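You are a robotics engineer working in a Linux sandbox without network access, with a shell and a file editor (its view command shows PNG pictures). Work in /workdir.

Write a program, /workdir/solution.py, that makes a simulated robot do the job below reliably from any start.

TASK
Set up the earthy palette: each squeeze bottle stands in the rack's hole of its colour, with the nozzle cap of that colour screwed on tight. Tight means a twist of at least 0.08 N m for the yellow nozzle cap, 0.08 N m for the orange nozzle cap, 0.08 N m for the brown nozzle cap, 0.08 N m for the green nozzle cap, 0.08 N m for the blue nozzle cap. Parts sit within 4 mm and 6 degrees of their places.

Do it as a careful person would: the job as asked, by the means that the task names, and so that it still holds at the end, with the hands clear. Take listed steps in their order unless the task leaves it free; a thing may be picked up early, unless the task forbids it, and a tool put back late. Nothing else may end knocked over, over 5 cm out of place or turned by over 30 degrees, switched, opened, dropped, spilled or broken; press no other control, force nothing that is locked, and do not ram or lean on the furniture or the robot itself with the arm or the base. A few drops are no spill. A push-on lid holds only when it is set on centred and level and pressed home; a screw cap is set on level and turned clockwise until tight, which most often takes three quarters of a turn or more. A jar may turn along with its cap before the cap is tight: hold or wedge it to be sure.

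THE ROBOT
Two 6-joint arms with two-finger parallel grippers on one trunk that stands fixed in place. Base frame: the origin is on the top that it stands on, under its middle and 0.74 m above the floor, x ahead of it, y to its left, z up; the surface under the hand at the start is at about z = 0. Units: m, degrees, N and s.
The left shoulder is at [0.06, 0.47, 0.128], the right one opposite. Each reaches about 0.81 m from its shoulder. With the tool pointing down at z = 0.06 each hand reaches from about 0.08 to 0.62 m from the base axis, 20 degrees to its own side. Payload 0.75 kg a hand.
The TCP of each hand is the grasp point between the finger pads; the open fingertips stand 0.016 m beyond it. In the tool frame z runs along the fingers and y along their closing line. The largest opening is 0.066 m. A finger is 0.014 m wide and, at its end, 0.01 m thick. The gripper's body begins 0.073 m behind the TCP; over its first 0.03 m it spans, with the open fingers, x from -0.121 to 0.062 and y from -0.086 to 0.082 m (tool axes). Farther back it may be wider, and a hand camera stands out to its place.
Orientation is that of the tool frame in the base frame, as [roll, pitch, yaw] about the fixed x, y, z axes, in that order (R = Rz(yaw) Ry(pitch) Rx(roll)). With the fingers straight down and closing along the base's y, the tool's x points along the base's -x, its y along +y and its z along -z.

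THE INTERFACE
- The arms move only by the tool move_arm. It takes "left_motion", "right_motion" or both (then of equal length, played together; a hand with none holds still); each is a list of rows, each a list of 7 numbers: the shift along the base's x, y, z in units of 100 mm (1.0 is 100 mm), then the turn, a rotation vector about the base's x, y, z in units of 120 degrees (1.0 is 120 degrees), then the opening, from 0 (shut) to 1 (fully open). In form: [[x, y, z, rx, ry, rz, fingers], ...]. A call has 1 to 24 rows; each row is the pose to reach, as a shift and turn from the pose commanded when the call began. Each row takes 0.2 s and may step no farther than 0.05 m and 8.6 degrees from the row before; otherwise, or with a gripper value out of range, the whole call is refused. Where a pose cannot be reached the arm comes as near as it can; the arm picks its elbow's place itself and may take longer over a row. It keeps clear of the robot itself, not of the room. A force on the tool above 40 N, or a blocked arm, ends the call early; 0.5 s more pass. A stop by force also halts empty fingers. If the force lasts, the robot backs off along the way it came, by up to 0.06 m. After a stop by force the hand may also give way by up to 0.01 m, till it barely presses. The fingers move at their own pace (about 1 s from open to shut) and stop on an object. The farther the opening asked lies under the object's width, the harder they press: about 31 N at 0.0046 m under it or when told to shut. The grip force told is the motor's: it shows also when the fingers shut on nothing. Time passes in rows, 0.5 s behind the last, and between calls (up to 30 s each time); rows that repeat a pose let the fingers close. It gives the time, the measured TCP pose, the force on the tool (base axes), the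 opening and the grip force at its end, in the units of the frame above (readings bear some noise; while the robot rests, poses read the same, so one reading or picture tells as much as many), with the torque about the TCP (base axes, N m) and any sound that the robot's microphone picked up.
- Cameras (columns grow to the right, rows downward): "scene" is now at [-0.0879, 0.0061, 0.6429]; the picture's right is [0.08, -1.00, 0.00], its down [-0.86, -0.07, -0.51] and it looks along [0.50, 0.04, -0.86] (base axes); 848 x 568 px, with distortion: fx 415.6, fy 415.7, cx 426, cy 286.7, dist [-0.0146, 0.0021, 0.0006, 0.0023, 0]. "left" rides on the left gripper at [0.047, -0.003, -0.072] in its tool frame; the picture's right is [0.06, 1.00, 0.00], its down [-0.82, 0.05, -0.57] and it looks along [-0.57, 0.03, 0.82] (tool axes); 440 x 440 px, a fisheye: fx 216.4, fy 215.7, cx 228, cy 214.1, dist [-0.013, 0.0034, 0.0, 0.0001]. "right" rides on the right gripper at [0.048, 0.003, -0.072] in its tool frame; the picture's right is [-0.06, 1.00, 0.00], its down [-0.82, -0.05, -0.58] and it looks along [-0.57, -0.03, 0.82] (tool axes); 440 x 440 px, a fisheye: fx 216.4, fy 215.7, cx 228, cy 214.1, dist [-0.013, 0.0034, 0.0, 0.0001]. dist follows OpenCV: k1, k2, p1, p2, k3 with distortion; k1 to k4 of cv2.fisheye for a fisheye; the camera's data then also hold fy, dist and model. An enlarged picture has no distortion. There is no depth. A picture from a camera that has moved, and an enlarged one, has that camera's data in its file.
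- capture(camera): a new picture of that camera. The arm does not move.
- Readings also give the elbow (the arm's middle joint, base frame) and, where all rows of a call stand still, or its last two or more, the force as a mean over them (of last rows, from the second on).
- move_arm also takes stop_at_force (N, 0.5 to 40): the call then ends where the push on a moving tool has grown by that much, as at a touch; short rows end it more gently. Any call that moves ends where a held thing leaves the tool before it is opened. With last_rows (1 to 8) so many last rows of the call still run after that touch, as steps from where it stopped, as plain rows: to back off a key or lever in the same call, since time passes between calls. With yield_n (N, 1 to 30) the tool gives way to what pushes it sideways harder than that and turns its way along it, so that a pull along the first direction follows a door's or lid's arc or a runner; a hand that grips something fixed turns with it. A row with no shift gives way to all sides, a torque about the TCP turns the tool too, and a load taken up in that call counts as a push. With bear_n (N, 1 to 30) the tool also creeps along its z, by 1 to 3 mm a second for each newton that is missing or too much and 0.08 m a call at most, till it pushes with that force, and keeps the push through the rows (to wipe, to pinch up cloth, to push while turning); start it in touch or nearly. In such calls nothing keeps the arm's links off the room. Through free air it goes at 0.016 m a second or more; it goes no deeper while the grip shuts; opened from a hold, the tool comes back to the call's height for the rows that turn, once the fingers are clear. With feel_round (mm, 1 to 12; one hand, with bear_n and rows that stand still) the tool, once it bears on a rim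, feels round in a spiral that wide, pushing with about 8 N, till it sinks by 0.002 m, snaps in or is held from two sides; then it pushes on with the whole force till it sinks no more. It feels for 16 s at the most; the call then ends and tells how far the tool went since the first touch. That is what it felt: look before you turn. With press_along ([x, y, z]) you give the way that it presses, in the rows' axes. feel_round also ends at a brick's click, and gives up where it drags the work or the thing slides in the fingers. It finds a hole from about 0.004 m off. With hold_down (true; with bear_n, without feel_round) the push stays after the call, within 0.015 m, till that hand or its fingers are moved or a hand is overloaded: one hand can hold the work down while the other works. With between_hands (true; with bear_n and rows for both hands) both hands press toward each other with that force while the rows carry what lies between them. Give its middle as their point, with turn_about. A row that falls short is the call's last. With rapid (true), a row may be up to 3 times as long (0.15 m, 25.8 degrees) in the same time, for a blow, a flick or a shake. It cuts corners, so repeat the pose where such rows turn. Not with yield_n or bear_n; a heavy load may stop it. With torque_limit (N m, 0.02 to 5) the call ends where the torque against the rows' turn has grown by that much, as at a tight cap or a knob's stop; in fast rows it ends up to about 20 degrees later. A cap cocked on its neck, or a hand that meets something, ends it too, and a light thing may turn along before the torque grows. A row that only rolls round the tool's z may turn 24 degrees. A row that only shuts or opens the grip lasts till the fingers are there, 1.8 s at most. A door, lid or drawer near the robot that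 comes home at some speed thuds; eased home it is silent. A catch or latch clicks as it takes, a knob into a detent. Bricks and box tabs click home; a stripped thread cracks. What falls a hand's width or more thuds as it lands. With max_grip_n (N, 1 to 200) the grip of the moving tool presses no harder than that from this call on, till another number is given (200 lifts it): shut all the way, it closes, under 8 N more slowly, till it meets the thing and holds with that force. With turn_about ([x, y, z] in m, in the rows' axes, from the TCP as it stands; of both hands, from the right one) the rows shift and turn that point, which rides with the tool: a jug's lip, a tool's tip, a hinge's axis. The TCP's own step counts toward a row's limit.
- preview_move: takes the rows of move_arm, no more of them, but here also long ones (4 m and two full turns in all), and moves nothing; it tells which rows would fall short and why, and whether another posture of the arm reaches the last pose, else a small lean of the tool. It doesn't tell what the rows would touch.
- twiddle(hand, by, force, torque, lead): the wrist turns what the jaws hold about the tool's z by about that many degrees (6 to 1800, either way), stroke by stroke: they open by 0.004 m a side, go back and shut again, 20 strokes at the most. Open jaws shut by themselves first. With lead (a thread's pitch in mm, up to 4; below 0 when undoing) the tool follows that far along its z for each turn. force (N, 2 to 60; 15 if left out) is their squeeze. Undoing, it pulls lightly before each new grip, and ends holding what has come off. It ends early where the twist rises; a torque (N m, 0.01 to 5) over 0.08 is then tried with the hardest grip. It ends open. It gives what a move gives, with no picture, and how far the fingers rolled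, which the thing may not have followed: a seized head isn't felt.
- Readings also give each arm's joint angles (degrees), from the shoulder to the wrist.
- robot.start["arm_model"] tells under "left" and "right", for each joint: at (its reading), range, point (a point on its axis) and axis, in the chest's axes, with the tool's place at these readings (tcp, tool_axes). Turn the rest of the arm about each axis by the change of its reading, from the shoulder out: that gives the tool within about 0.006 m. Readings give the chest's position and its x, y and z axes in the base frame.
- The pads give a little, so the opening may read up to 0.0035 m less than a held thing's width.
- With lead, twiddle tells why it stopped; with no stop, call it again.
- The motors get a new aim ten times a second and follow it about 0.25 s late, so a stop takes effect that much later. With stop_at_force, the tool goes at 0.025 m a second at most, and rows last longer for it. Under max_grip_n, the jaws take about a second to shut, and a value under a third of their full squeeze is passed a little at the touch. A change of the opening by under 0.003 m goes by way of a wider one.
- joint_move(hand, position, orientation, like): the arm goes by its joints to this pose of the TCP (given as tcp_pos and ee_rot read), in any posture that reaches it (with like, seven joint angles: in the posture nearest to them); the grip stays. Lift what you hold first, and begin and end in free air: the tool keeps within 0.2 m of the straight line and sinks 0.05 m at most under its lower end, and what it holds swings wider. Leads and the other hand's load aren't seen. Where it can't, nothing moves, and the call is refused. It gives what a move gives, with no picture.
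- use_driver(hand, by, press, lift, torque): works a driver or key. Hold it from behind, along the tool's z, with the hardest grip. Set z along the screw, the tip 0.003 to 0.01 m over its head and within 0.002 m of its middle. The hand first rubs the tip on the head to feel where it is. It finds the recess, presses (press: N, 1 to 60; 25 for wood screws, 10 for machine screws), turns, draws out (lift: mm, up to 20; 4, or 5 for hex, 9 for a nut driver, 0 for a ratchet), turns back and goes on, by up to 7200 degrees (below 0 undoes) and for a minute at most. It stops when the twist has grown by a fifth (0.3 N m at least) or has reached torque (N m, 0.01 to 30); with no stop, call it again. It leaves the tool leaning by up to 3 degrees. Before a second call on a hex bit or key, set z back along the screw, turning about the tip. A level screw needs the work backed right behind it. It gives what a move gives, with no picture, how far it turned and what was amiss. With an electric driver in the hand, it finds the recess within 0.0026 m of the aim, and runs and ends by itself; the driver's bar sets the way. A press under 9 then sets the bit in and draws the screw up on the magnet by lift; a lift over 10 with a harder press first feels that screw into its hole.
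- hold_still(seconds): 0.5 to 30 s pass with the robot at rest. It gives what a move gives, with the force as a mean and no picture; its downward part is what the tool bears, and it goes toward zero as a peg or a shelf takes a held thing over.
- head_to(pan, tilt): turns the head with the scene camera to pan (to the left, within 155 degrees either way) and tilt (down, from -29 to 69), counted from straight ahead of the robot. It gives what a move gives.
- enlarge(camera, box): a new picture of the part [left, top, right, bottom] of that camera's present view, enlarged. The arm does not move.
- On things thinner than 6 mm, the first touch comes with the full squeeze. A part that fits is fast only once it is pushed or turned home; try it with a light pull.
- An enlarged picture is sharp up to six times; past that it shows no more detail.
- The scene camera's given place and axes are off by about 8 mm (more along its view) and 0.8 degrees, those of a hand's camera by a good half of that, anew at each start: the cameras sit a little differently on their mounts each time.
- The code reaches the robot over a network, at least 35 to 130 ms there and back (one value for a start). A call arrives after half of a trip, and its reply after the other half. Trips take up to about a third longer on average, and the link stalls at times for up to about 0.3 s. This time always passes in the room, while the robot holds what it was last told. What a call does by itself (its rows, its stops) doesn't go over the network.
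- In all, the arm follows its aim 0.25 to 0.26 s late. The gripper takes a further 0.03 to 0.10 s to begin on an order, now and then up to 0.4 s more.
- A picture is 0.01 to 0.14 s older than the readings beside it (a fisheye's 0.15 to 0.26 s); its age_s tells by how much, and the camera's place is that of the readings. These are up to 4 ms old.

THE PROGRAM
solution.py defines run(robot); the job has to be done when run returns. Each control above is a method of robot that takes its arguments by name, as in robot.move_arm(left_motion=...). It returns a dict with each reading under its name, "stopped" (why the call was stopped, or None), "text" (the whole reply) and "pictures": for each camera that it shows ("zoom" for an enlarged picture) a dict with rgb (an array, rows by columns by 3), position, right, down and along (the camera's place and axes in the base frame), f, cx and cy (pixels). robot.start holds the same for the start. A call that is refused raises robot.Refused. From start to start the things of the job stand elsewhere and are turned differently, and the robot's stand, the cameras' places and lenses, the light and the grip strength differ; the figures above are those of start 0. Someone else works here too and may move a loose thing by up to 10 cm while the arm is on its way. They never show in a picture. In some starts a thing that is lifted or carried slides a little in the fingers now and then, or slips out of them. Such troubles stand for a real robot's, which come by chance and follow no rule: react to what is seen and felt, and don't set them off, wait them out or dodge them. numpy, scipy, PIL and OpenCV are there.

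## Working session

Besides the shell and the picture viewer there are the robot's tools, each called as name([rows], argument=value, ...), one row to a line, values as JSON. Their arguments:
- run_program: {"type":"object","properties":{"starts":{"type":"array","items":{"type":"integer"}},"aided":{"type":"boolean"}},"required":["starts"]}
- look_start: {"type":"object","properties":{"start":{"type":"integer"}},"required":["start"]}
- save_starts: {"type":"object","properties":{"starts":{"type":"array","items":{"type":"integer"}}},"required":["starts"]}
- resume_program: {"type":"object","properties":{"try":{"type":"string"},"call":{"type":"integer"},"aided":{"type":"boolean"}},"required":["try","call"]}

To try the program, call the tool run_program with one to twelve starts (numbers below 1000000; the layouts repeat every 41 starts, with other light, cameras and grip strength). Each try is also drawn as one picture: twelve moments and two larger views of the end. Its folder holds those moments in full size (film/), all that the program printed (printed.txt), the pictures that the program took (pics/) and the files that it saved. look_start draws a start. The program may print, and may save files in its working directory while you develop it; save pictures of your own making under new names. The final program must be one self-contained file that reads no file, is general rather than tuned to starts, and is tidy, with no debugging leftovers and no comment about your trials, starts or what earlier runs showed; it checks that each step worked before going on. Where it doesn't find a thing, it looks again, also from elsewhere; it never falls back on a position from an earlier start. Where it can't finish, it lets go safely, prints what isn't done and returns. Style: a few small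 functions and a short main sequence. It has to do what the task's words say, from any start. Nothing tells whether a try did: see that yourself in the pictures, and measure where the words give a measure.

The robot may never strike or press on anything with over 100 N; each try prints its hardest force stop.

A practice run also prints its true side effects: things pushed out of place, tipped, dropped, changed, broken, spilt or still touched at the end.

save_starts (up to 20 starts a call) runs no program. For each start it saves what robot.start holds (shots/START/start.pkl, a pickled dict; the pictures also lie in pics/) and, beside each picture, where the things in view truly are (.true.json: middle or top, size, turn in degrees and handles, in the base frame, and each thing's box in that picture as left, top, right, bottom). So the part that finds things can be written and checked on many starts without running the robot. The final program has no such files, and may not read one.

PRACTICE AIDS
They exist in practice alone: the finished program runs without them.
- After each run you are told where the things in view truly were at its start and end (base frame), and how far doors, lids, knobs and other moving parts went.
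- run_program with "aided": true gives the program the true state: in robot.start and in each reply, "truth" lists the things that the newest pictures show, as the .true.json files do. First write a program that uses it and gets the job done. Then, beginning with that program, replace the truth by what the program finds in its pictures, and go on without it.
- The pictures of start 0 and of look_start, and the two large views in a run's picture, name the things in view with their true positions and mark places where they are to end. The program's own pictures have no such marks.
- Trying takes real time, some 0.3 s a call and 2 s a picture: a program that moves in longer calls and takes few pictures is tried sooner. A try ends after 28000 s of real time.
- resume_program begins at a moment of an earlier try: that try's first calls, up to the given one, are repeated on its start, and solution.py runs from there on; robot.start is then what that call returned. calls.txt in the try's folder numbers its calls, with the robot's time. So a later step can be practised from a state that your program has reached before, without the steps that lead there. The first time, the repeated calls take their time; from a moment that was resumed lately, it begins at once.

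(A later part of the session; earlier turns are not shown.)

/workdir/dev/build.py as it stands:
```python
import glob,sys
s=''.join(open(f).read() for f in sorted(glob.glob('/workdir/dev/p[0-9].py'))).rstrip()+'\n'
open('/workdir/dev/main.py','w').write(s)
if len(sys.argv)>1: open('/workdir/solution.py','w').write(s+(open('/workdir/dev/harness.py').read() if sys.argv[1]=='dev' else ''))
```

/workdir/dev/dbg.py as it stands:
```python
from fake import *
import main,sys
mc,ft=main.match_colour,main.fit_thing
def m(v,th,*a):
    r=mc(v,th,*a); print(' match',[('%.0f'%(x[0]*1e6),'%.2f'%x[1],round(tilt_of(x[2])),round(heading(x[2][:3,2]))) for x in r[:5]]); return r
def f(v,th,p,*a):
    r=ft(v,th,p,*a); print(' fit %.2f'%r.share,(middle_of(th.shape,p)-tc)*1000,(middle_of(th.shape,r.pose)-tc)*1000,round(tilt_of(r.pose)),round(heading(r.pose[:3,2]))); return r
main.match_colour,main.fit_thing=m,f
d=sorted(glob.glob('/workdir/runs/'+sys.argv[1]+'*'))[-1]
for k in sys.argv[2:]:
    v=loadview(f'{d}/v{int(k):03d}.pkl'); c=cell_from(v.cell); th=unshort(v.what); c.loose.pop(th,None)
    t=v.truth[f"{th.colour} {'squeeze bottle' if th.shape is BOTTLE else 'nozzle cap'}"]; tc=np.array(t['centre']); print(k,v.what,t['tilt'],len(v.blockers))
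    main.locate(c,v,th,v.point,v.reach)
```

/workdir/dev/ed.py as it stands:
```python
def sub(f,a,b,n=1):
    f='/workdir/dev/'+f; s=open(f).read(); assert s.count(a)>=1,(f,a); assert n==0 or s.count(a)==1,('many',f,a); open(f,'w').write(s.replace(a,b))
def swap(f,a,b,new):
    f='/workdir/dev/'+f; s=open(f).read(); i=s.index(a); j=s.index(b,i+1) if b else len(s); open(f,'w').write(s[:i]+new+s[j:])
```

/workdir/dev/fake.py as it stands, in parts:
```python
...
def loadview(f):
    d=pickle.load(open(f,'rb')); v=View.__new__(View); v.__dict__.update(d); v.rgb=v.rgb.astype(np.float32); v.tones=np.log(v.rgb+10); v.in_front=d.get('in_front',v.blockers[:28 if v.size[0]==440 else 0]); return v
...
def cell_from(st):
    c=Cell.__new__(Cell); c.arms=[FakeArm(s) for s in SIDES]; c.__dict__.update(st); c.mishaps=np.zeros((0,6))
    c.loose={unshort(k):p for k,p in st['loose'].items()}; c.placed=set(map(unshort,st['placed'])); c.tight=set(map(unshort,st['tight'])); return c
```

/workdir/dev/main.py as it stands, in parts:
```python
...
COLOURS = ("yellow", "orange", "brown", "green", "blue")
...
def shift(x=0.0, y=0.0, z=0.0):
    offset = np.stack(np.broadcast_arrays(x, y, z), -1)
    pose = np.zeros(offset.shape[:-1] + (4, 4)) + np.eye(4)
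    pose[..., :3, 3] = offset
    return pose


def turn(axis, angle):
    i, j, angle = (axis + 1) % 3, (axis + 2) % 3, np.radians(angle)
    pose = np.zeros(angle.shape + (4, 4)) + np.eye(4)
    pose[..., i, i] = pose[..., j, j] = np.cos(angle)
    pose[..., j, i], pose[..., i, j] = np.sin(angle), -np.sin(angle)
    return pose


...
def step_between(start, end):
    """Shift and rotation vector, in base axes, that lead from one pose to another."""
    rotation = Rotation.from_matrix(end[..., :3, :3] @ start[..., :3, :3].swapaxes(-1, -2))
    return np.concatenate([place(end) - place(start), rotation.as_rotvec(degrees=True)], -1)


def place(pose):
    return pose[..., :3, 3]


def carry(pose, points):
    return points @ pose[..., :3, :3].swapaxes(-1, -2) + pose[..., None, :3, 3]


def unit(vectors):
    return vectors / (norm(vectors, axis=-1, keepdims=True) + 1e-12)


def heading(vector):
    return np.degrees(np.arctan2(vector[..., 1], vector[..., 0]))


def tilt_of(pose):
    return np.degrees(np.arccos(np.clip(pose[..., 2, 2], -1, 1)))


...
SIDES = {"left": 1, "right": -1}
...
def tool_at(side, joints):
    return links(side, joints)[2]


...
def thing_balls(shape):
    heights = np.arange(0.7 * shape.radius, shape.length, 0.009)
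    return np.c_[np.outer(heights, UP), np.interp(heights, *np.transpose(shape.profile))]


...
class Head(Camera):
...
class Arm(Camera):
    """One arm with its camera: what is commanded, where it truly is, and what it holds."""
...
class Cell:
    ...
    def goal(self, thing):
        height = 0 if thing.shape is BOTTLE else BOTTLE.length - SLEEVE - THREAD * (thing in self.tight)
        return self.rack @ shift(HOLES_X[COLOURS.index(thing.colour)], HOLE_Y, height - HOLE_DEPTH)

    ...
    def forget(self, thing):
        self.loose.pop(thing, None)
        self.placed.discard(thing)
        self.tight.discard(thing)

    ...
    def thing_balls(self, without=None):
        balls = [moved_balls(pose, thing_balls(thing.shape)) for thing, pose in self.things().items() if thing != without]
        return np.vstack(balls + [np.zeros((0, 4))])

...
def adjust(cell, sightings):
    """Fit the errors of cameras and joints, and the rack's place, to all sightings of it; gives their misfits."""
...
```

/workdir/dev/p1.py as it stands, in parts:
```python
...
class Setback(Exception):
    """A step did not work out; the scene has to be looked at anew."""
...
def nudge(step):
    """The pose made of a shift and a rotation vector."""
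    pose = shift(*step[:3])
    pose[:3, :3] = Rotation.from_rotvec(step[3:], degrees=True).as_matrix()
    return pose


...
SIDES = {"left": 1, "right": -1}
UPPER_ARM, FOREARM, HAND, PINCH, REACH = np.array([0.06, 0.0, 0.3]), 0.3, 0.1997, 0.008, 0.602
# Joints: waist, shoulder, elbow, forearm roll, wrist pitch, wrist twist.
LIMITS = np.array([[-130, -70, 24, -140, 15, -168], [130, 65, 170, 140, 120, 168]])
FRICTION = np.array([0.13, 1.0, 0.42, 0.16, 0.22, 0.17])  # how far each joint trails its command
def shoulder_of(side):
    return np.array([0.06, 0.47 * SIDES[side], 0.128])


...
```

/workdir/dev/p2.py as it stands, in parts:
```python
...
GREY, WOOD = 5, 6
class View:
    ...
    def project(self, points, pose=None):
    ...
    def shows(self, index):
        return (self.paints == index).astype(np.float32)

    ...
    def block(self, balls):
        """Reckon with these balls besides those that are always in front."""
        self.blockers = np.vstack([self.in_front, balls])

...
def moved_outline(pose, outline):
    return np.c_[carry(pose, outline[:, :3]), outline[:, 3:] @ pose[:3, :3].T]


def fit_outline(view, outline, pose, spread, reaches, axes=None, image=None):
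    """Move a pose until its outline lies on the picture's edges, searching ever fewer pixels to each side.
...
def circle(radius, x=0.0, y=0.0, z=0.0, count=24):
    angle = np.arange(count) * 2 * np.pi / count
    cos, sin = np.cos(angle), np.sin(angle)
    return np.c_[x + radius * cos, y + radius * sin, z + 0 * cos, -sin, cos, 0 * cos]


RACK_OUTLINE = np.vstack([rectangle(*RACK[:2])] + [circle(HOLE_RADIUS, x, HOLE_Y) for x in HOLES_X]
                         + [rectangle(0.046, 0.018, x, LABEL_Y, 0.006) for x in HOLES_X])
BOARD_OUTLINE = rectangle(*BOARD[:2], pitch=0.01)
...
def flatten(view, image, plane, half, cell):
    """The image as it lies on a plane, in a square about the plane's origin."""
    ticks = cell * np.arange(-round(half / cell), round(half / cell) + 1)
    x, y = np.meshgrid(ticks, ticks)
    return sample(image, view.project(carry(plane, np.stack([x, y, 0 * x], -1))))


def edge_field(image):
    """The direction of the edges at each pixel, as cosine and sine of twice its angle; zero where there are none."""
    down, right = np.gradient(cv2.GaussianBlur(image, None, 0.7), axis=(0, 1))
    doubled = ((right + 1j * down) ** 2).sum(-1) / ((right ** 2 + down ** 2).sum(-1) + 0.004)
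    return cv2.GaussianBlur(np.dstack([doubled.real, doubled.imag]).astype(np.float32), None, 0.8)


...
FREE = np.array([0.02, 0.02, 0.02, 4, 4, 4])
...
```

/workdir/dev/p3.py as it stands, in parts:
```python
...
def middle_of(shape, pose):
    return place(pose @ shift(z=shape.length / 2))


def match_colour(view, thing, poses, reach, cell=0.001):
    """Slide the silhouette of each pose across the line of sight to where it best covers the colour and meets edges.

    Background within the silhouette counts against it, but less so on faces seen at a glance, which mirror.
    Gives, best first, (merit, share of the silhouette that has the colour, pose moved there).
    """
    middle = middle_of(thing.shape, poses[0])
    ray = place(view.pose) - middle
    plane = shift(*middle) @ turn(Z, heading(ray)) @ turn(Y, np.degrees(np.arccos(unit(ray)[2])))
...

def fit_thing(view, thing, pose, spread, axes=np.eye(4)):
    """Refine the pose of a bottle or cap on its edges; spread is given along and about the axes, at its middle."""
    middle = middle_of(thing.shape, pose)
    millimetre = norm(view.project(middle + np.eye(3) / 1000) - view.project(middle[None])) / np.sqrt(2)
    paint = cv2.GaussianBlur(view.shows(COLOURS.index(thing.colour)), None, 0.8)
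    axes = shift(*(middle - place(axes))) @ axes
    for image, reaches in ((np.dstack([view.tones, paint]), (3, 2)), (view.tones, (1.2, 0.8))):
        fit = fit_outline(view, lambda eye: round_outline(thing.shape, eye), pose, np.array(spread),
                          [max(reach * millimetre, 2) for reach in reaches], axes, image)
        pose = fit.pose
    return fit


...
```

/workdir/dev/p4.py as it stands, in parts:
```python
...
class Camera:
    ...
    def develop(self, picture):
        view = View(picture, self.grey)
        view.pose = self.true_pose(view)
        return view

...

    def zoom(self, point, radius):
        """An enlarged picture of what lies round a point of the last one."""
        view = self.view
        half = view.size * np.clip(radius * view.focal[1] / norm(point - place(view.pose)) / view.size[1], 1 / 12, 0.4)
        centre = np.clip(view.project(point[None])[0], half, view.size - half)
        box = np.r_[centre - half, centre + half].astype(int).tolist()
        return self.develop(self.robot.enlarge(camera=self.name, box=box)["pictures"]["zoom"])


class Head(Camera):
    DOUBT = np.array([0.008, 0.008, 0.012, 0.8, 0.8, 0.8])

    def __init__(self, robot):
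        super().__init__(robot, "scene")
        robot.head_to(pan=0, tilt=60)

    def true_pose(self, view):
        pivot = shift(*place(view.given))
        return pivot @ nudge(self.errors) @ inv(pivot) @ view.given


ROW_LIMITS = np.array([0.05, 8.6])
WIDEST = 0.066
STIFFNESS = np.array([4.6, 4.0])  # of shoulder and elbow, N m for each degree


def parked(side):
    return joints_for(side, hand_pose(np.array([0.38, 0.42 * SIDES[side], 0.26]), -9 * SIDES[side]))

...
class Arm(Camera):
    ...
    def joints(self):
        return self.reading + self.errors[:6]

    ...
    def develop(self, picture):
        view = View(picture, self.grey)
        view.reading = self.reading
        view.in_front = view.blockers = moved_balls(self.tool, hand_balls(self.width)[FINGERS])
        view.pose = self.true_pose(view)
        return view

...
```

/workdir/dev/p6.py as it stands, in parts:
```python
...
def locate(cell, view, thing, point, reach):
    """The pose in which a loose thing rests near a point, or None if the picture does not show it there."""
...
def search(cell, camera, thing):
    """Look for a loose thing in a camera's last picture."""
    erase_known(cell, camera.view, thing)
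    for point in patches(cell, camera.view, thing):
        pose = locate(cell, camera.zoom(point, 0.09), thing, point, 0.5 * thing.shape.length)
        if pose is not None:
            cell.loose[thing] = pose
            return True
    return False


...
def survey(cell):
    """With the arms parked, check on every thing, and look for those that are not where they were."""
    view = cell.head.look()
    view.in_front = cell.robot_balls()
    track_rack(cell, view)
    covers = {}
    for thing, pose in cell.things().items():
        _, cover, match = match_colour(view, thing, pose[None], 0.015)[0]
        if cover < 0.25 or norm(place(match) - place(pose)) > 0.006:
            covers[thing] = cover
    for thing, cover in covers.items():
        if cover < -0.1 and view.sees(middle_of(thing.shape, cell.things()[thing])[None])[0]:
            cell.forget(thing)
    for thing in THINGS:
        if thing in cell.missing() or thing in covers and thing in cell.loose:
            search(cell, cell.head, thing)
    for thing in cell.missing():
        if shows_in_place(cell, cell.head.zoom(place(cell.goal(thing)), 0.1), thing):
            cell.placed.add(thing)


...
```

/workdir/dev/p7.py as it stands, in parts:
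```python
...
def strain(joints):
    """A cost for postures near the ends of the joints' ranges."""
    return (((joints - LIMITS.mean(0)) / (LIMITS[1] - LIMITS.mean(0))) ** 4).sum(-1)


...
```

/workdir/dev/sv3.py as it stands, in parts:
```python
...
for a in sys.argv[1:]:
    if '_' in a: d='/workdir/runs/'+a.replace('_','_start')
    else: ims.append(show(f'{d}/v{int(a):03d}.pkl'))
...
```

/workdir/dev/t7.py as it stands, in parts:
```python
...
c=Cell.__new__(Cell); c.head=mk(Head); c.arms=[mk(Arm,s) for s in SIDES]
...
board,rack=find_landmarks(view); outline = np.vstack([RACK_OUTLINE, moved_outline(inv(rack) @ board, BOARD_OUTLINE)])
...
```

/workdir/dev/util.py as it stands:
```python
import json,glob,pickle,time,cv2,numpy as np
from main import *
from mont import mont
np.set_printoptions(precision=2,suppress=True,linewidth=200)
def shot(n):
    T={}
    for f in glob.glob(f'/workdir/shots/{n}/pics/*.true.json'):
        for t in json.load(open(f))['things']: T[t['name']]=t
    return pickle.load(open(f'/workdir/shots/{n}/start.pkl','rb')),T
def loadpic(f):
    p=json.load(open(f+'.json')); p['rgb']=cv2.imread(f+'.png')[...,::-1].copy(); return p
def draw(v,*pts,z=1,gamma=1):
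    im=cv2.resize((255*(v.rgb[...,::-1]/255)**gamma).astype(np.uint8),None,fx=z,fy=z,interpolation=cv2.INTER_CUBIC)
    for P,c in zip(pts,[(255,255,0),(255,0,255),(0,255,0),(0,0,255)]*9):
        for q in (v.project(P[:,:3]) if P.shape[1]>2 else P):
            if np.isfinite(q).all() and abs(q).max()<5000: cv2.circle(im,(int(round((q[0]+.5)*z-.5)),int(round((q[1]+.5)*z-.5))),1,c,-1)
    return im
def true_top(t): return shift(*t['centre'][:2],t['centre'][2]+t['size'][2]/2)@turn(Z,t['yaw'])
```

View /workdir/pics/a.png

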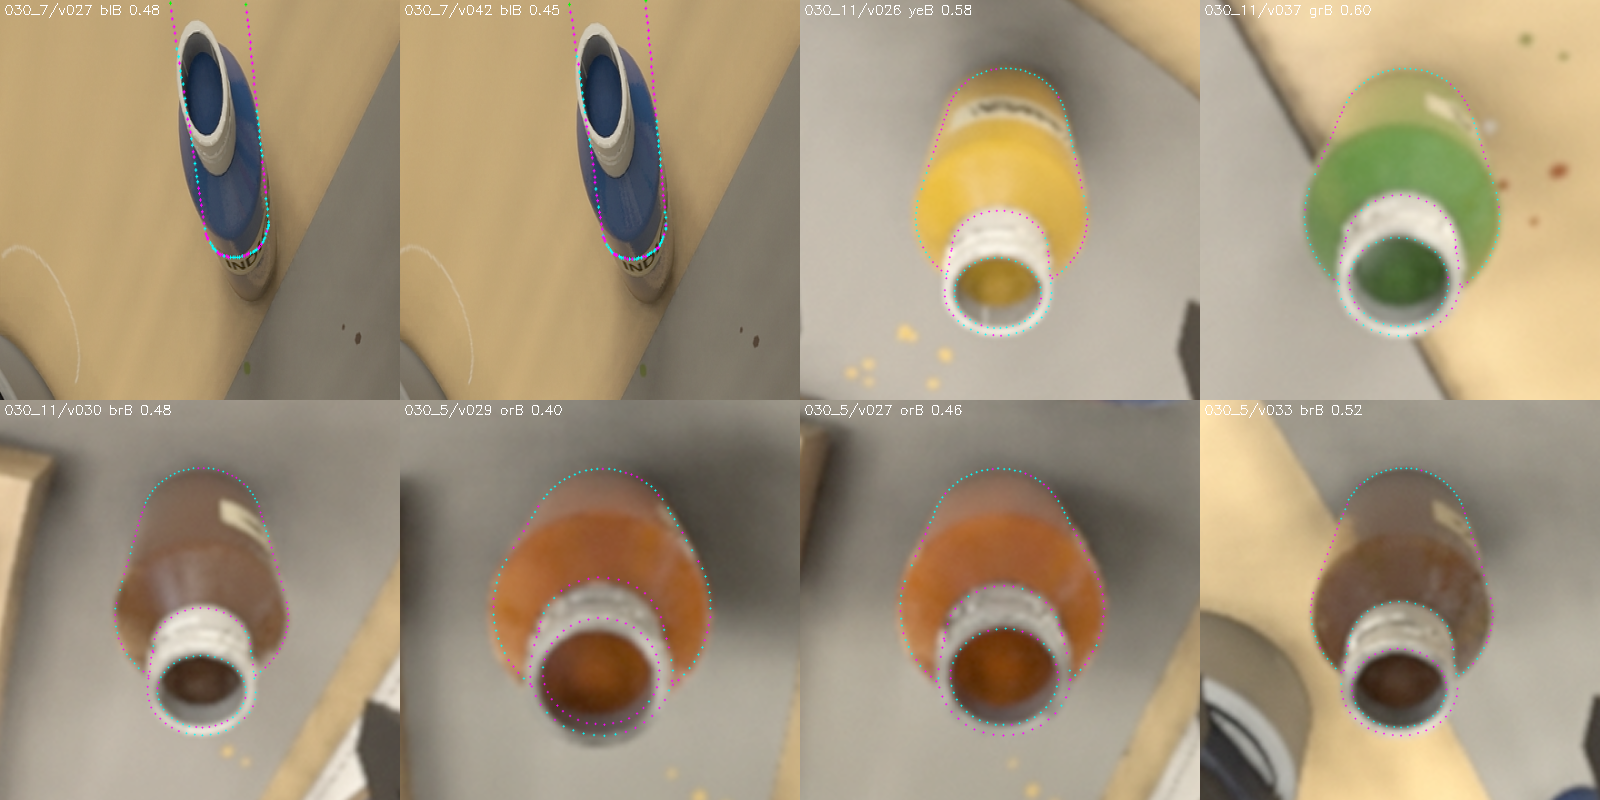

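```bash
cd /workdir/dev; cat t7.py; cat > t11.py <<'E'
from fake import *
import sys
def arm_like(side):
    a=Arm.__new__(Arm); a.side=a.name=side; a.errors=np.zeros(12); return a
for run in sys.argv[1:]:
    V=[loadview(p) for p in sorted(glob.glob('/workdir/runs/'+run+'/v*.pkl'))]
    st=[v.cell for v in V if hasattr(v,'cell')][0]; c=cell_from(st); c.arms=[arm_like(s) for s in SIDES]; c.head=Head.__new__(Head); c.head.errors=np.zeros(6)
    outline=np.vstack([RACK_OUTLINE,moved_outline(inv(c.rack)@c.board,BOARD_OUTLINE)])
    def cam(v):
        if v.reading is None: return c.head
        return min(c.arms,key=lambda a:norm(place(tool_at(a.side,v.reading))-place(v.given)))
    S=[];E=[]
    for k,v in enumerate(V):
        if hasattr(v,'cell') and not v.fisheye: continue
        if hasattr(v,'cell'): v.block(cell_from(v.cell).thing_balls())
        fit=fit_outline(v,outline,c.rack,FREE,(10,6,4,2,1.5))
        if fit.share>.45: (E if hasattr(v,'cell') else S).append((cam(v),v,fit))
    def report():
        for a in c.arms: print('   ',a.side,a.errors*np.where(a.DOUBT<.1,1000,1))
    r=adjust(c,S); r=adjust(c,S); print(run,'cal',r.round(1)); report(); e0=[a.errors.copy() for a in c.arms]; r0=c.rack.copy()
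    r=adjust(c,S+E); r=adjust(c,S+E); print(' all',r.round(1)); report(); print('  rack',step_between(r0,c.rack)[:3]*1000)
    for a,v,f in E:
        e=e0[c.arms.index(a)]; print('    ',a.side,v.what,hasattr(v,'hold'),v.reading[:3].round(),(place(tool_at(a.side,v.reading+e[:6]))-place(tool_at(a.side,v.reading+a.errors[:6]))-place(r0)+place(c.rack))*1000) if not hasattr(v,'hold') else 0
E
export OMP_NUM_THREADS=1; python t11.py 030_start11 030_start5 | cut -c1-220
```

```text
from fake import *
import sys,main
d=sys.argv[1]; vs=[loadview(f) for f in sorted(glob.glob(d+'/v*.pkl'))]
vs=[v for v in vs if not hasattr(v,'what')]
def mk(cls,side=None):
    o=cls.__new__(cls); o.errors=np.zeros(len(cls.DOUBT)); o.side=o.name=side; return o
c=Cell.__new__(Cell); c.head=mk(Head); c.arms=[mk(Arm,s) for s in SIDES]
T=vs[0].truth; tr=true_top(T['paint bottle rack']); tb=true_top(T['bottle work board'])
view=vs[0]; view.pose=view.given; S=[]
board,rack=find_landmarks(view); outline = np.vstack([RACK_OUTLINE, moved_outline(inv(rack) @ board, BOARD_OUTLINE)])
c.rack=levelled(rack,.048); K=[1e3,1e3,1e3,1,1,1]
print(step_between(inv(tr)@tb,inv(rack)@board)*K)
S=[(c.head,view,fit_outline(view,outline,rack,FREE,(10,6,4,2,1.5)))]; adjust(c,S)
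n={}
for v in vs[1:]:
    if v.reading is None: continue
    arm=min(c.arms,key=lambda a:norm(place(tool_at(a.side,v.reading)@shift(.047,0,-.072))-place(v.given))); v.pose=arm.true_pose(v); t0=time.time()
    g=c.rack if arm.side in n else find_rack(v,c.rack,.05,range(-8,9,2),FREE).pose
    f=fit_outline(v,outline,g,FREE,(10,6,4,2,1.5)); m=0
    if f.share>.45: S.append((arm,v,f)); m=adjust(c,S); n[arm.side]=1
    print(arm.side,'%.2f'%f.share,np.max(m).round(1),step_between(tr,c.rack)*K,'%.1fs'%(time.time()-t0))
print(adjust(c,S))
for cam in [c.head,*c.arms]: print(cam.errors*np.where(cam.DOUBT<.1,1000,1))
main.FLAT=np.array([3e-4,3e-4,1e-5,1e-3,1e-3,.3]); c.rack=tr
print(adjust(c,S),step_between(tr,c.rack)*K)
for cam in [c.head,*c.arms]: print(cam.errors*np.where(cam.DOUBT<.1,1000,1))
030_start11 cal [0.2 0.2 1.6 1.  1.2 1.1 1.3 0.8 0.9 1.2 1.3 1.1 1. ]
    left [-1.5   0.28 -0.52  1.57 -2.95  2.69  1.06  2.59 -4.02  0.14  0.34  0.17]
    right [-0.73  0.46 -0.78 -0.51  1.94  0.15  3.43 -2.61  1.52 -0.05  0.1   0.01]
 all [ 0.2  0.2  2.1  3.6  1.6  2.3  1.6  1.7  2.9  2.6  4.3  1.7  2.3  2.8  2.   3.8  2.2  1.1  2.4  2.1  2.4  1.4  6.6  3.2  2.6  2.3  2.   2.8  2.3  1.3  2.3 16.2  0.9  2.2  4.5 13.   2.4 15.8  1.2
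  2.8]
    left [-1.35 -0.07 -0.03  1.64 -3.23  2.76  1.24  2.41 -3.36  0.19  0.33  0.17]
    right [-0.76  0.67 -0.97 -0.61  1.86 -0.06  3.39 -2.78  1.48  0.03  0.15 -0.  ]
  rack [ 1.59  0.76 -0.  ]
     left yeB False [-28.  -1. 108.] [ 2.3  -1.01  0.29]
     right orB False [ 62.  -2. 109.] [ 0.53 -0.12  0.34]
     left brB False [-40.  31.  61.] [ 1.16 -0.99 -0.61]
     right brB False [77. 29. 69.] [ 0.76 -0.11  0.85]
     right blB False [77. 47. 39.] [0.79 0.16 1.  ]
     left grB False [-24.  -9. 118.] [ 2.59 -0.8   0.58]
     right grB False [76. 26. 73.] [ 0.74 -0.13  0.83]
     right blC False [ 50.  -4. 119.] [0.41 0.1  0.27]
     right blC False [14. 14. 97.] [0.33 1.   0.61]
     right blC False [14. 14. 97.] [0.33 1.   0.61]
     right blC False [ 26.   5. 109.] [0.26 0.69 0.44]
     right blC False [14. 14. 97.] [0.33 1.   0.61]
030_start5 cal [0.4 0.9 1.7 1.1 2.4 1.8 1.4 1.9 0.8 1.5 2.5 2.2]
    left [ 1.31 -0.42  0.16 -1.37  0.58  4.19 -3.73 -0.39  2.   -0.23 -0.1   0.26]
    right [-0.11  0.32 -0.73  1.44 -1.27 -1.76  2.71 -0.38 -1.39 -0.28 -0.46 -0.11]
 all [0.3 2.1 1.9 2.2 2.7 3.1 1.4 2.5 1.3 1.3 3.3 2.3 2.2 1.3 3.2 1.8 4.9 2.1 2.4 2.1 3.1 1.2 3.4 3.  0.9 2.9 2.3 1.6 1.8 3.5 1.4 1.3 2.5]
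    left [ 1.04 -0.46  0.25 -1.28  0.61  3.9  -3.17 -0.63  2.13 -0.16 -0.2   0.24]
    right [-0.05  0.19 -0.7   1.6  -1.17 -1.73  2.48 -0.75 -0.53 -0.36 -0.46 -0.11]
  rack [-1.81  0.36  0.  ]
     left orB False [-50.  14.  87.] [-0.22  1.08  0.2 ]
     left orB False [-49.  16.  87.] [-0.22  1.1   0.19]
     left orB False [-49.  16.  86.] [-0.21  1.12  0.18]
     left yeB False [-19.  10.  96.] [-0.64  1.72  0.27]
     left brB False [-80.  13.  91.] [0.03 0.08 0.27]
     left grB False [-77.  -4. 111.] [-0.34  0.03  0.31]
     left blB False [-33.  -1. 109.] [-0.31  1.2   0.36]
     right blC False [ 78.   6. 108.] [-0.82  0.6  -0.7 ]
     right blC False [18. 14. 99.] [-1.11 -0.43 -0.79]
     right blC False [ 18.  13. 100.] [-1.12 -0.42 -0.78]
     right blC False [ 18.  14. 100.] [-1.11 -0.43 -0.79]
```

```bash
cd /workdir/dev; python - <<'E'
from ed import *
swap('p3.py','def match_colour','def fit_thing','''def silhouette(shape, rings, tilt, size):
    """What to expect at each pixel: the colour, no background (less so on faces seen at a glance, which mirror), edges."""
    mask, (rise, flare) = np.zeros((size, size, 3), np.float32), np.diff(shape.profile, axis=0).T
    facing = np.maximum(np.cos(np.arctan2(rise, -flare) - np.radians(tilt)), 0.4)
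    for face in range(len(rise))[::1 if tilt < 90 else -1]:
        weights = (1, 1, -0.7 * facing[face] ** 2) if face + 1 < shape.painted else (0, 1, 0)
        cv2.fillConvexPoly(mask, cv2.convexHull(np.vstack(rings[face:face + 2])), weights, shift=4)
    if tilt < 35:
        cv2.fillConvexPoly(mask, rings[-1], (1, 1, 0), shift=4)
    return np.dstack([mask[..., 0], mask[..., 2], edge_field(mask[..., :2])])


def match_colour(view, thing, poses, reach, cell=0.001):
    """Slide the silhouette of each pose across the line of sight to where it suits the picture best.

    Gives, best first, (merit, share of the silhouette that has the colour, pose moved there).
    """
    shape, middle = thing.shape, middle_of(thing.shape, poses[0])
    ray = place(view.pose) - middle
    plane = shift(*middle) @ turn(Z, heading(ray)) @ turn(Y, np.degrees(np.arccos(unit(ray)[2])))
    rims = np.array([circle(radius, z=height)[:, :3] for height, radius in (*shape.profile, shape.bore)])
    rims = carry((inv(plane) @ poses)[:, None], rims)
    rims = rims[..., :2] / np.maximum(1 - rims[..., 2:] / norm(ray), 0.3) / cell
    half, results = int(np.abs(rims).max()) + 3, []
    colour, background, tones = (flatten(view, image, plane, reach + half * cell, cell) for image in
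                                 (view.shows(COLOURS.index(thing.colour)), view.shows(GREY) + view.shows(WOOD), view.tones))
    flat = np.dstack([colour, background, edge_field(tones)])
    for pose, rings in zip(poses, np.int32((rims + half) * 16)):
        template = silhouette(shape, rings, tilt_of(inv(plane) @ pose), 2 * half + 1)
        _, merit, _, (x, y) = cv2.minMaxLoc(cv2.matchTemplate(flat, template, cv2.TM_CCORR))
        share = (flat[y:y + len(template), x:x + len(template)] * template)[..., :2].sum() / template[..., 0].sum()
        results.append((merit, share, shift(*plane[:3, :2] @ (np.array([x, y]) + half - len(flat) // 2) * cell) @ pose))
    return sorted(results, key=lambda result: -result[0])


''')
sub('dbg.py',"(x[0]*1e6)","(x[0])")
sub('bench.py',"e<9","e<12")
E
python build.py;  export OMP_NUM_THREADS=1; python bench.py 028 030; python dbg.py 030_start7 27 42 18
```

```text
ok 134 [0.45 0.49 0.63 0.79 0.9  0.97]
none 8 [0.   0.   0.   0.   0.12 0.16]
ok 028_start15/v037 blB H 0.45 2
ok 030_start11/v026 yeB H 0.48 9
ok 030_start11/v030 brB H 0.51 5
ok 030_start5/v025 orB H 0.55 3
ok 030_start5/v027 orB H 0.46 3
ok 030_start5/v029 orB H 0.50 3
ok 030_start5/v033 brB H 0.51 2
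ok 030_start5/v037 blB H 0.54 3
miss 030_start7/v027 blB z 0.33 52
WRONG 030_start7/v042 blB z 0.47 56
0.72 s each
27 blB 0 93
 match [('1078', '0.40', 0, 0), ('730', '0.23', 90, -30), ('726', '0.23', 90, -45), ('705', '0.19', 90, 150), ('699', '0.19', 90, 135)]
 fit 0.33 [-10.75   8.11  -0.  ] [-7.93  7.28  0.32] 2 129
 fit 0.33 [-17.59  11.26 -31.2 ] [-16.21  11.45 -31.95] 92 -32
 fit 0.26 [-18.14  12.47 -31.2 ] [-16.55  12.18 -30.21] 90 -43
42 blB 0 93
 match [('1110', '0.41', 0, 0), ('777', '0.21', 90, 135), ('774', '0.22', 90, 150), ('704', '0.21', 90, 165), ('700', '0.19', 90, 180)]
 fit 0.25 [-10.26   7.88   0.  ] [-7.88  7.35 -0.02] 2 156
 fit 0.33 [-32.22  27.92 -31.2 ] [-31.47  26.51 -30.96] 92 138
 fit 0.47 [-35.93  22.38 -31.2 ] [-33.52  24.05 -31.92] 92 145
18 blB 0 40
 match [('1423', '0.42', 0, 0), ('109', '-0.04', 90, -120), ('89', '-0.05', 90, 45), ('52', '-0.04', 90, -135), ('37', '-0.06', 90, 60)]
 fit 0.81 [ 4.28 -1.93  0.  ] [ 4.48 -1.05  0.08] 0 -161
```

```bash
cd /workdir/dev; python - <<'E'
from ed import *
sub('p1.py',"0.008, 0.602","0.008, 0.596")
sub('p1.py',"[-130, -70, 24,","[-130, -70, 31,")
sub('p7.py','''    """A cost for postures near the ends of the joints' ranges."""
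    return (((joints - LIMITS.mean(0)) / (LIMITS[1] - LIMITS.mean(0))) ** 4).sum(-1)
''','''    """A cost for postures near the ends of the joints' ranges, above all for a stretched elbow."""
    stretch = np.maximum(52 - joints[..., 2], 0) / 12
    return (((joints - LIMITS.mean(0)) / (LIMITS[1] - LIMITS.mean(0))) ** 4).sum(-1) + stretch ** 2
''')
swap('p4.py','    def zoom(self','class Head','''
''')
sub('p4.py','''        return pivot @ nudge(self.errors) @ inv(pivot) @ view.given
''','''        return pivot @ nudge(self.errors) @ inv(pivot) @ view.given

    def close_up(self, point, radius=0.1):
        """An enlarged picture of what lies round a point of the last one."""
        view = self.view
        half = view.size * np.clip(radius * view.focal[1] / norm(point - place(view.pose)) / view.size[1], 1 / 12, 0.4)
        centre = np.clip(view.project(point[None])[0], half, view.size - half)
        box = np.r_[centre - half, centre + half].astype(int).tolist()
        return self.develop(self.robot.enlarge(camera=self.name, box=box)["pictures"]["zoom"])
''')
sub('p6.py',"locate(cell, camera.zoom(point, 0.09), thing, point, 0.5 * thing.shape.length)","locate(cell, camera.close_up(point) if camera is cell.head else camera.view, thing, point, 0.7 * thing.shape.length)")
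sub('p6.py',"cell.head.zoom(place(cell.goal(thing)), 0.1)","cell.head.close_up(place(cell.goal(thing)))")
sub('p8.py','''        cell.forget(thing)
        raise Setback(f"the {thing.colour} {thing.shape.name} is no longer there")
''','''        cell.forget(thing)
        search(cell, arm, thing)
        raise Setback(f"the {thing.colour} {thing.shape.name} is no longer there")
''')
E
sed -n 15,26p p4.py; python build.py dev; python - <<'E'
from fake import *
for e in (31,32,36): print(e,norm(place(tool_at('left',np.array([0,0,e,0,90,0.]))@shift(z=-HAND))-shoulder_of('left')))
E
```

```text
    def look(self):
        """A picture taken at rest."""
        time.sleep(0.3)
        self.view = self.develop(self.robot.capture(camera=self.name)["pictures"][self.name])
        return self.view


class Head(Camera):
    DOUBT = np.array([0.008, 0.008, 0.012, 0.8, 0.8, 0.8])

    def __init__(self, robot):
        super().__init__(robot, "scene")
31 0.5970188312131721
32 0.5960920657252133
36 0.5919318610026154
```

run_program(starts=[15,25,26,1,20], aided=true)

```text
start 15: the program ran to its end; ended at 137 s after 47 calls; force stops 0; side effects: none; picture: runs/031_start15/film.png
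truly, at the start (base frame, m): paint bottle rack middle [0.294, -0.021, 0.031], turned -91.0 degrees; yellow squeeze bottle middle [0.344, 0.29, 0.065], turned -134.0 degrees; orange squeeze bottle middle [0.153, 0.223, 0.065], turned -176.0 degrees; brown squeeze bottle middle [0.406, 0.087, 0.065], turned -61.0 degrees; green squeeze bottle middle [0.197, 0.4, 0.051], turned 36.0 degrees; blue squeeze bottle middle [0.161, 0.131, 0.065], turned -8.0 degrees; yellow nozzle cap middle [0.439, -0.037, 0.037], turned 60.0 degrees; orange nozzle cap middle [0.316, -0.312, 0.037], turned -153.0 degrees; brown nozzle cap middle [0.428, -0.215, 0.037], turned 148.0 degrees; green nozzle cap middle [0.162, -0.204, 0.037], turned 66.0 degrees; blue nozzle cap middle [0.212, -0.359, 0.037], turned 37.0 degrees; bottle work board middle [0.301, -0.021, 0.007], turned -91.0 degrees; palette leaflet middle [0.577, -0.002, 0.133], turned -90.0 degrees
truly, at the end (base frame, m): paint bottle rack middle [0.294, -0.021, 0.031], turned -91.0 degrees; yellow squeeze bottle middle [0.344, 0.29, 0.065], turned -134.0 degrees; orange squeeze bottle middle [0.153, 0.223, 0.065], turned -176.0 degrees; brown squeeze bottle middle [0.406, 0.087, 0.065], turned -61.0 degrees; green squeeze bottle middle [0.197, 0.4, 0.051], turned 36.0 degrees; blue squeeze bottle middle [0.161, 0.131, 0.065], turned -8.0 degrees; yellow nozzle cap middle [0.439, -0.037, 0.037], turned 60.0 degrees; orange nozzle cap middle [0.316, -0.312, 0.037], turned -153.0 degrees; brown nozzle cap middle [0.428, -0.215, 0.037], turned 148.0 degrees; green nozzle cap middle [0.162, -0.204, 0.037], turned 66.0 degrees; blue nozzle cap middle [0.212, -0.359, 0.037], turned 37.0 degrees
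CRASH <run_path>.Setback: the right hand's pictures of the rack do not agree

start 25: the program ran to its end; ended at 838 s after 509 calls; force stops 0; side effects: none; picture: runs/031_start25/film.png
truly, at the start (base frame, m): paint bottle rack middle [0.334, 0.065, 0.031], turned 104.0 degrees; yellow squeeze bottle middle [0.411, 0.321, 0.065], turned 87.0 degrees; orange squeeze bottle middle [0.149, 0.005, 0.065], turned -32.0 degrees; brown squeeze bottle middle [0.175, 0.134, 0.065], turned -83.0 degrees; green squeeze bottle middle [0.331, 0.287, 0.065], turned -162.0 degrees; blue squeeze bottle middle [0.139, 0.266, 0.065], turned -127.0 degrees; yellow nozzle cap middle [0.225, -0.315, 0.037], turned 12.0 degrees; orange nozzle cap middle [0.403, -0.298, 0.037], turned -54.0 degrees; brown nozzle cap middle [0.166, -0.136, 0.037], turned -112.0 degrees; green nozzle cap middle [0.36, -0.161, 0.037], turned 9.0 degrees; blue nozzle cap middle [0.167, -0.251, 0.037], turned 135.0 degrees; palette leaflet middle [0.531, 0.01, 0.133], turned -90.0 degrees; bottle work board middle [0.259, 0.048, 0.007], turned -90.0 degrees
truly, at the end (base frame, m): paint bottle rack middle [0.334, 0.065, 0.031], turned 104.0 degrees; yellow squeeze bottle middle [0.36, -0.061, 0.073], turned -21.0 degrees; orange squeeze bottle middle [0.342, 0.001, 0.073], turned -76.0 degrees; brown squeeze bottle middle [0.328, 0.062, 0.073], turned -113.0 degrees; green squeeze bottle middle [0.312, 0.125, 0.073], turned 131.0 degrees; blue squeeze bottle middle [0.297, 0.186, 0.073], turned -114.0 degrees; yellow nozzle cap middle [0.36, -0.061, 0.133], turned -111.0 degrees; orange nozzle cap middle [0.342, 0.001, 0.133], turned -113.0 degrees; brown nozzle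 cap middle [0.328, 0.062, 0.133], turned -113.0 degrees; green nozzle cap middle [0.312, 0.125, 0.133], turned 32.0 degrees; blue nozzle cap middle [0.297, 0.186, 0.133], turned 88.0 degrees
Done.

start 26: the program ran to its end; ended at 913 s after 544 calls; force stops 0; side effects: none; picture: runs/031_start26/film.png
truly, at the start (base frame, m): paint bottle rack middle [0.356, 0.089, 0.031], turned 95.0 degrees; yellow squeeze bottle middle [0.265, 0.402, 0.065], turned 80.0 degrees; orange squeeze bottle middle [0.195, 0.394, 0.065], turned 98.0 degrees; brown squeeze bottle middle [0.226, 0.11, 0.065], turned 79.0 degrees; green squeeze bottle middle [0.221, 0.248, 0.065], turned 112.0 degrees; blue squeeze bottle middle [0.303, 0.339, 0.065], turned -102.0 degrees; yellow nozzle cap middle [0.208, -0.12, 0.037], turned -132.0 degrees; orange nozzle cap middle [0.536, -0.235, 0.023], turned 100.0 degrees; brown nozzle cap middle [0.301, -0.29, 0.037], turned -112.0 degrees; green nozzle cap middle [0.239, -0.312, 0.023], turned -24.0 degrees; blue nozzle cap middle [0.318, -0.231, 0.037], turned 136.0 degrees; bottle work board middle [0.333, 0.074, 0.007], turned -90.0 degrees; palette leaflet middle [0.617, 0.024, 0.133], turned -91.0 degrees
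truly, at the end (base frame, m): paint bottle rack middle [0.355, 0.089, 0.031], turned 95.0 degrees; yellow squeeze bottle middle [0.359, -0.04, 0.073], turned -174.0 degrees; orange squeeze bottle middle [0.353, 0.025, 0.073], turned -78.0 degrees; brown squeeze bottle middle [0.349, 0.087, 0.073], turned 67.0 degrees; green squeeze bottle middle [0.341, 0.152, 0.073], turned 68.0 degrees; blue squeeze bottle middle [0.337, 0.215, 0.073], turned -139.0 degrees; yellow nozzle cap middle [0.359, -0.04, 0.133], turned -58.0 degrees; orange nozzle cap middle [0.353, 0.025, 0.133], turned -105.0 degrees; brown nozzle cap middle [0.349, 0.087, 0.133], turned -23.0 degrees; green nozzle cap middle [0.341, 0.152, 0.133], turned 5.0 degrees; blue nozzle cap middle [0.337, 0.215, 0.133], turned 156.0 degrees; bottle work board middle [0.332, 0.074, 0.007], turned -90.0 degrees
Setback: the brown cap is no longer there
Done.

start 1: the program ran to its end; ended at 970 s after 560 calls; force stops 4, the hardest at 49 N; side effects: pb orange is still touched; pb orange cap is still touched; picture: runs/031_start1/film.png
truly, at the start (base frame, m): paint bottle rack middle [0.302, -0.002, 0.031], turned -90.0 degrees; yellow squeeze bottle middle [0.389, 0.017, 0.065], turned -164.0 degrees; orange squeeze bottle middle [0.358, 0.434, 0.02], turned 0.0 degrees; brown squeeze bottle middle [0.123, 0.088, 0.051], turned -10.0 degrees; green squeeze bottle middle [0.385, 0.279, 0.065], turned 162.0 degrees; blue squeeze bottle middle [0.228, 0.399, 0.051], turned -131.0 degrees; yellow nozzle cap middle [0.197, -0.164, 0.037], turned -136.0 degrees; orange nozzle cap middle [0.415, -0.133, 0.037], turned 65.0 degrees; brown nozzle cap middle [0.18, -0.076, 0.037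], turned 101.0 degrees; green nozzle cap middle [0.361, -0.199, 0.037], turned 125.0 degrees; blue nozzle cap middle [0.241, -0.347, 0.037], turned -143.0 degrees; bottle work board middle [0.309, -0.002, 0.007], turned -90.0 degrees; palette leaflet middle [0.578, -0.025, 0.133], turned -91.0 degrees
truly, at the end (base frame, m): paint bottle rack middle [0.301, -0.003, 0.031], turned -90.0 degrees; yellow squeeze bottle middle [0.308, 0.124, 0.073], turned 89.0 degrees; orange squeeze bottle middle [0.328, 0.394, 0.029], turned 41.0 degrees; brown squeeze bottle middle [0.307, -0.005, 0.073], turned 32.0 degrees; green squeeze bottle middle [0.308, -0.068, 0.073], turned 141.0 degrees; blue squeeze bottle middle [0.307, -0.132, 0.073], turned -132.0 degrees; yellow nozzle cap middle [0.308, 0.124, 0.133], turned -173.0 degrees; orange nozzle cap middle [0.33, 0.329, 0.042], turned -4.0 degrees; brown nozzle cap middle [0.307, -0.005, 0.133], turned 67.0 degrees; green nozzle cap middle [0.308, -0.068, 0.133], turned -103.0 degrees; blue nozzle cap middle [0.307, -0.132, 0.133], turned -149.0 degrees; bottle work board middle [0.309, -0.002, 0.007], turned -90.0 degrees; palette leaflet middle [0.578, -0.025, 0.133], turned -91.0 degrees
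Setback: the left arm was stopped: stopped in row 3 (left hand): the force on the tool passed its limit at 40 N (the readings are from after the stop); the commanded pose is now the measured one
Setback: the left arm was stopped: stopped in row 4 (left hand): the force on the tool passed its limit at 41 N (the readings are from after the stop); the commanded pose is now the measured one
Setback: the left arm was stopped: stopped in row 3 (left hand): the force on the tool passed its limit at 49 N (the readings are from after the stop); the commanded pose is now the measured one
Setback: the orange cap does not sit well in the fingers
Setback: the orange cap lies otherwise than expected
Setback: the left arm was stopped: stopped in row 1 (left hand): the force on the tool passed its limit at 46 N (the readings are from after the stop); the commanded pose is now the measured one
CRASH RuntimeError: too many setbacks

start 20: the program ran to its end; ended at 352 s after 147 calls; force stops 0; side effects: none; picture: runs/031_start20/film.png
truly, at the start (base frame, m): paint bottle rack middle [0.306, -0.054, 0.031], turned -102.0 degrees; yellow squeeze bottle middle [0.396, 0.285, 0.065], turned 61.0 degrees; orange squeeze bottle middle [0.105, 0.052, 0.065], turned 63.0 degrees; brown squeeze bottle middle [0.162, -0.063, 0.065], turned 32.0 degrees; green squeeze bottle middle [0.139, 0.252, 0.065], turned -24.0 degrees; blue squeeze bottle middle [0.392, 0.354, 0.051], turned -147.0 degrees; yellow nozzle cap middle [0.373, -0.297, 0.037], turned -174.0 degrees; orange nozzle cap middle [0.046, -0.27, 0.011], turned -93.0 degrees; brown nozzle cap middle [0.179, -0.364, 0.037], turned -30.0 degrees; green nozzle cap middle [0.208, -0.448, 0.023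], turned 155.0 degrees; blue nozzle cap middle [0.12, -0.175, 0.037], turned -11.0 degrees; orange tray middle [0.354, 0.797, 0.015], turned -90.0 degrees; folded yellow t-shirt middle [0.109, 0.739, 0.031], turned -89.0 degrees; folded yellow t-shirt middle [0.101, 0.742, 0.01], turned -91.0 degrees
truly, at the end (base frame, m): paint bottle rack middle [0.306, -0.054, 0.031], turned -102.0 degrees; yellow squeeze bottle middle [0.341, 0.07, 0.073], turned 2.0 degrees; orange squeeze bottle middle [0.105, 0.052, 0.065], turned 63.0 degrees; brown squeeze bottle middle [0.313, -0.056, 0.073], turned 20.0 degrees; green squeeze bottle middle [0.139, 0.252, 0.065], turned -24.0 degrees; blue squeeze bottle middle [0.392, 0.354, 0.051], turned -147.0 degrees; yellow nozzle cap middle [0.373, -0.297, 0.037], turned -174.0 degrees; orange nozzle cap middle [0.046, -0.27, 0.011], turned -93.0 degrees; brown nozzle cap middle [0.179, -0.364, 0.037], turned -30.0 degrees; green nozzle cap middle [0.208, -0.448, 0.023], turned 155.0 degrees; blue nozzle cap middle [0.12, -0.175, 0.037], turned -11.0 degrees; bottle work board middle [0.259, -0.052, 0.007], turned -90.0 degrees; palette leaflet middle [0.527, -0.052, 0.133], turned -90.0 degrees
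Setback: the yellow bottle is no longer there
Setback: the yellow bottle is no longer there
Setback: the orange bottle is no longer there
Setback: the orange bottle is no longer there
Setback: the orange bottle is no longer there
Setback: the orange bottle is no longer there
CRASH RuntimeError: too many setbacks
```

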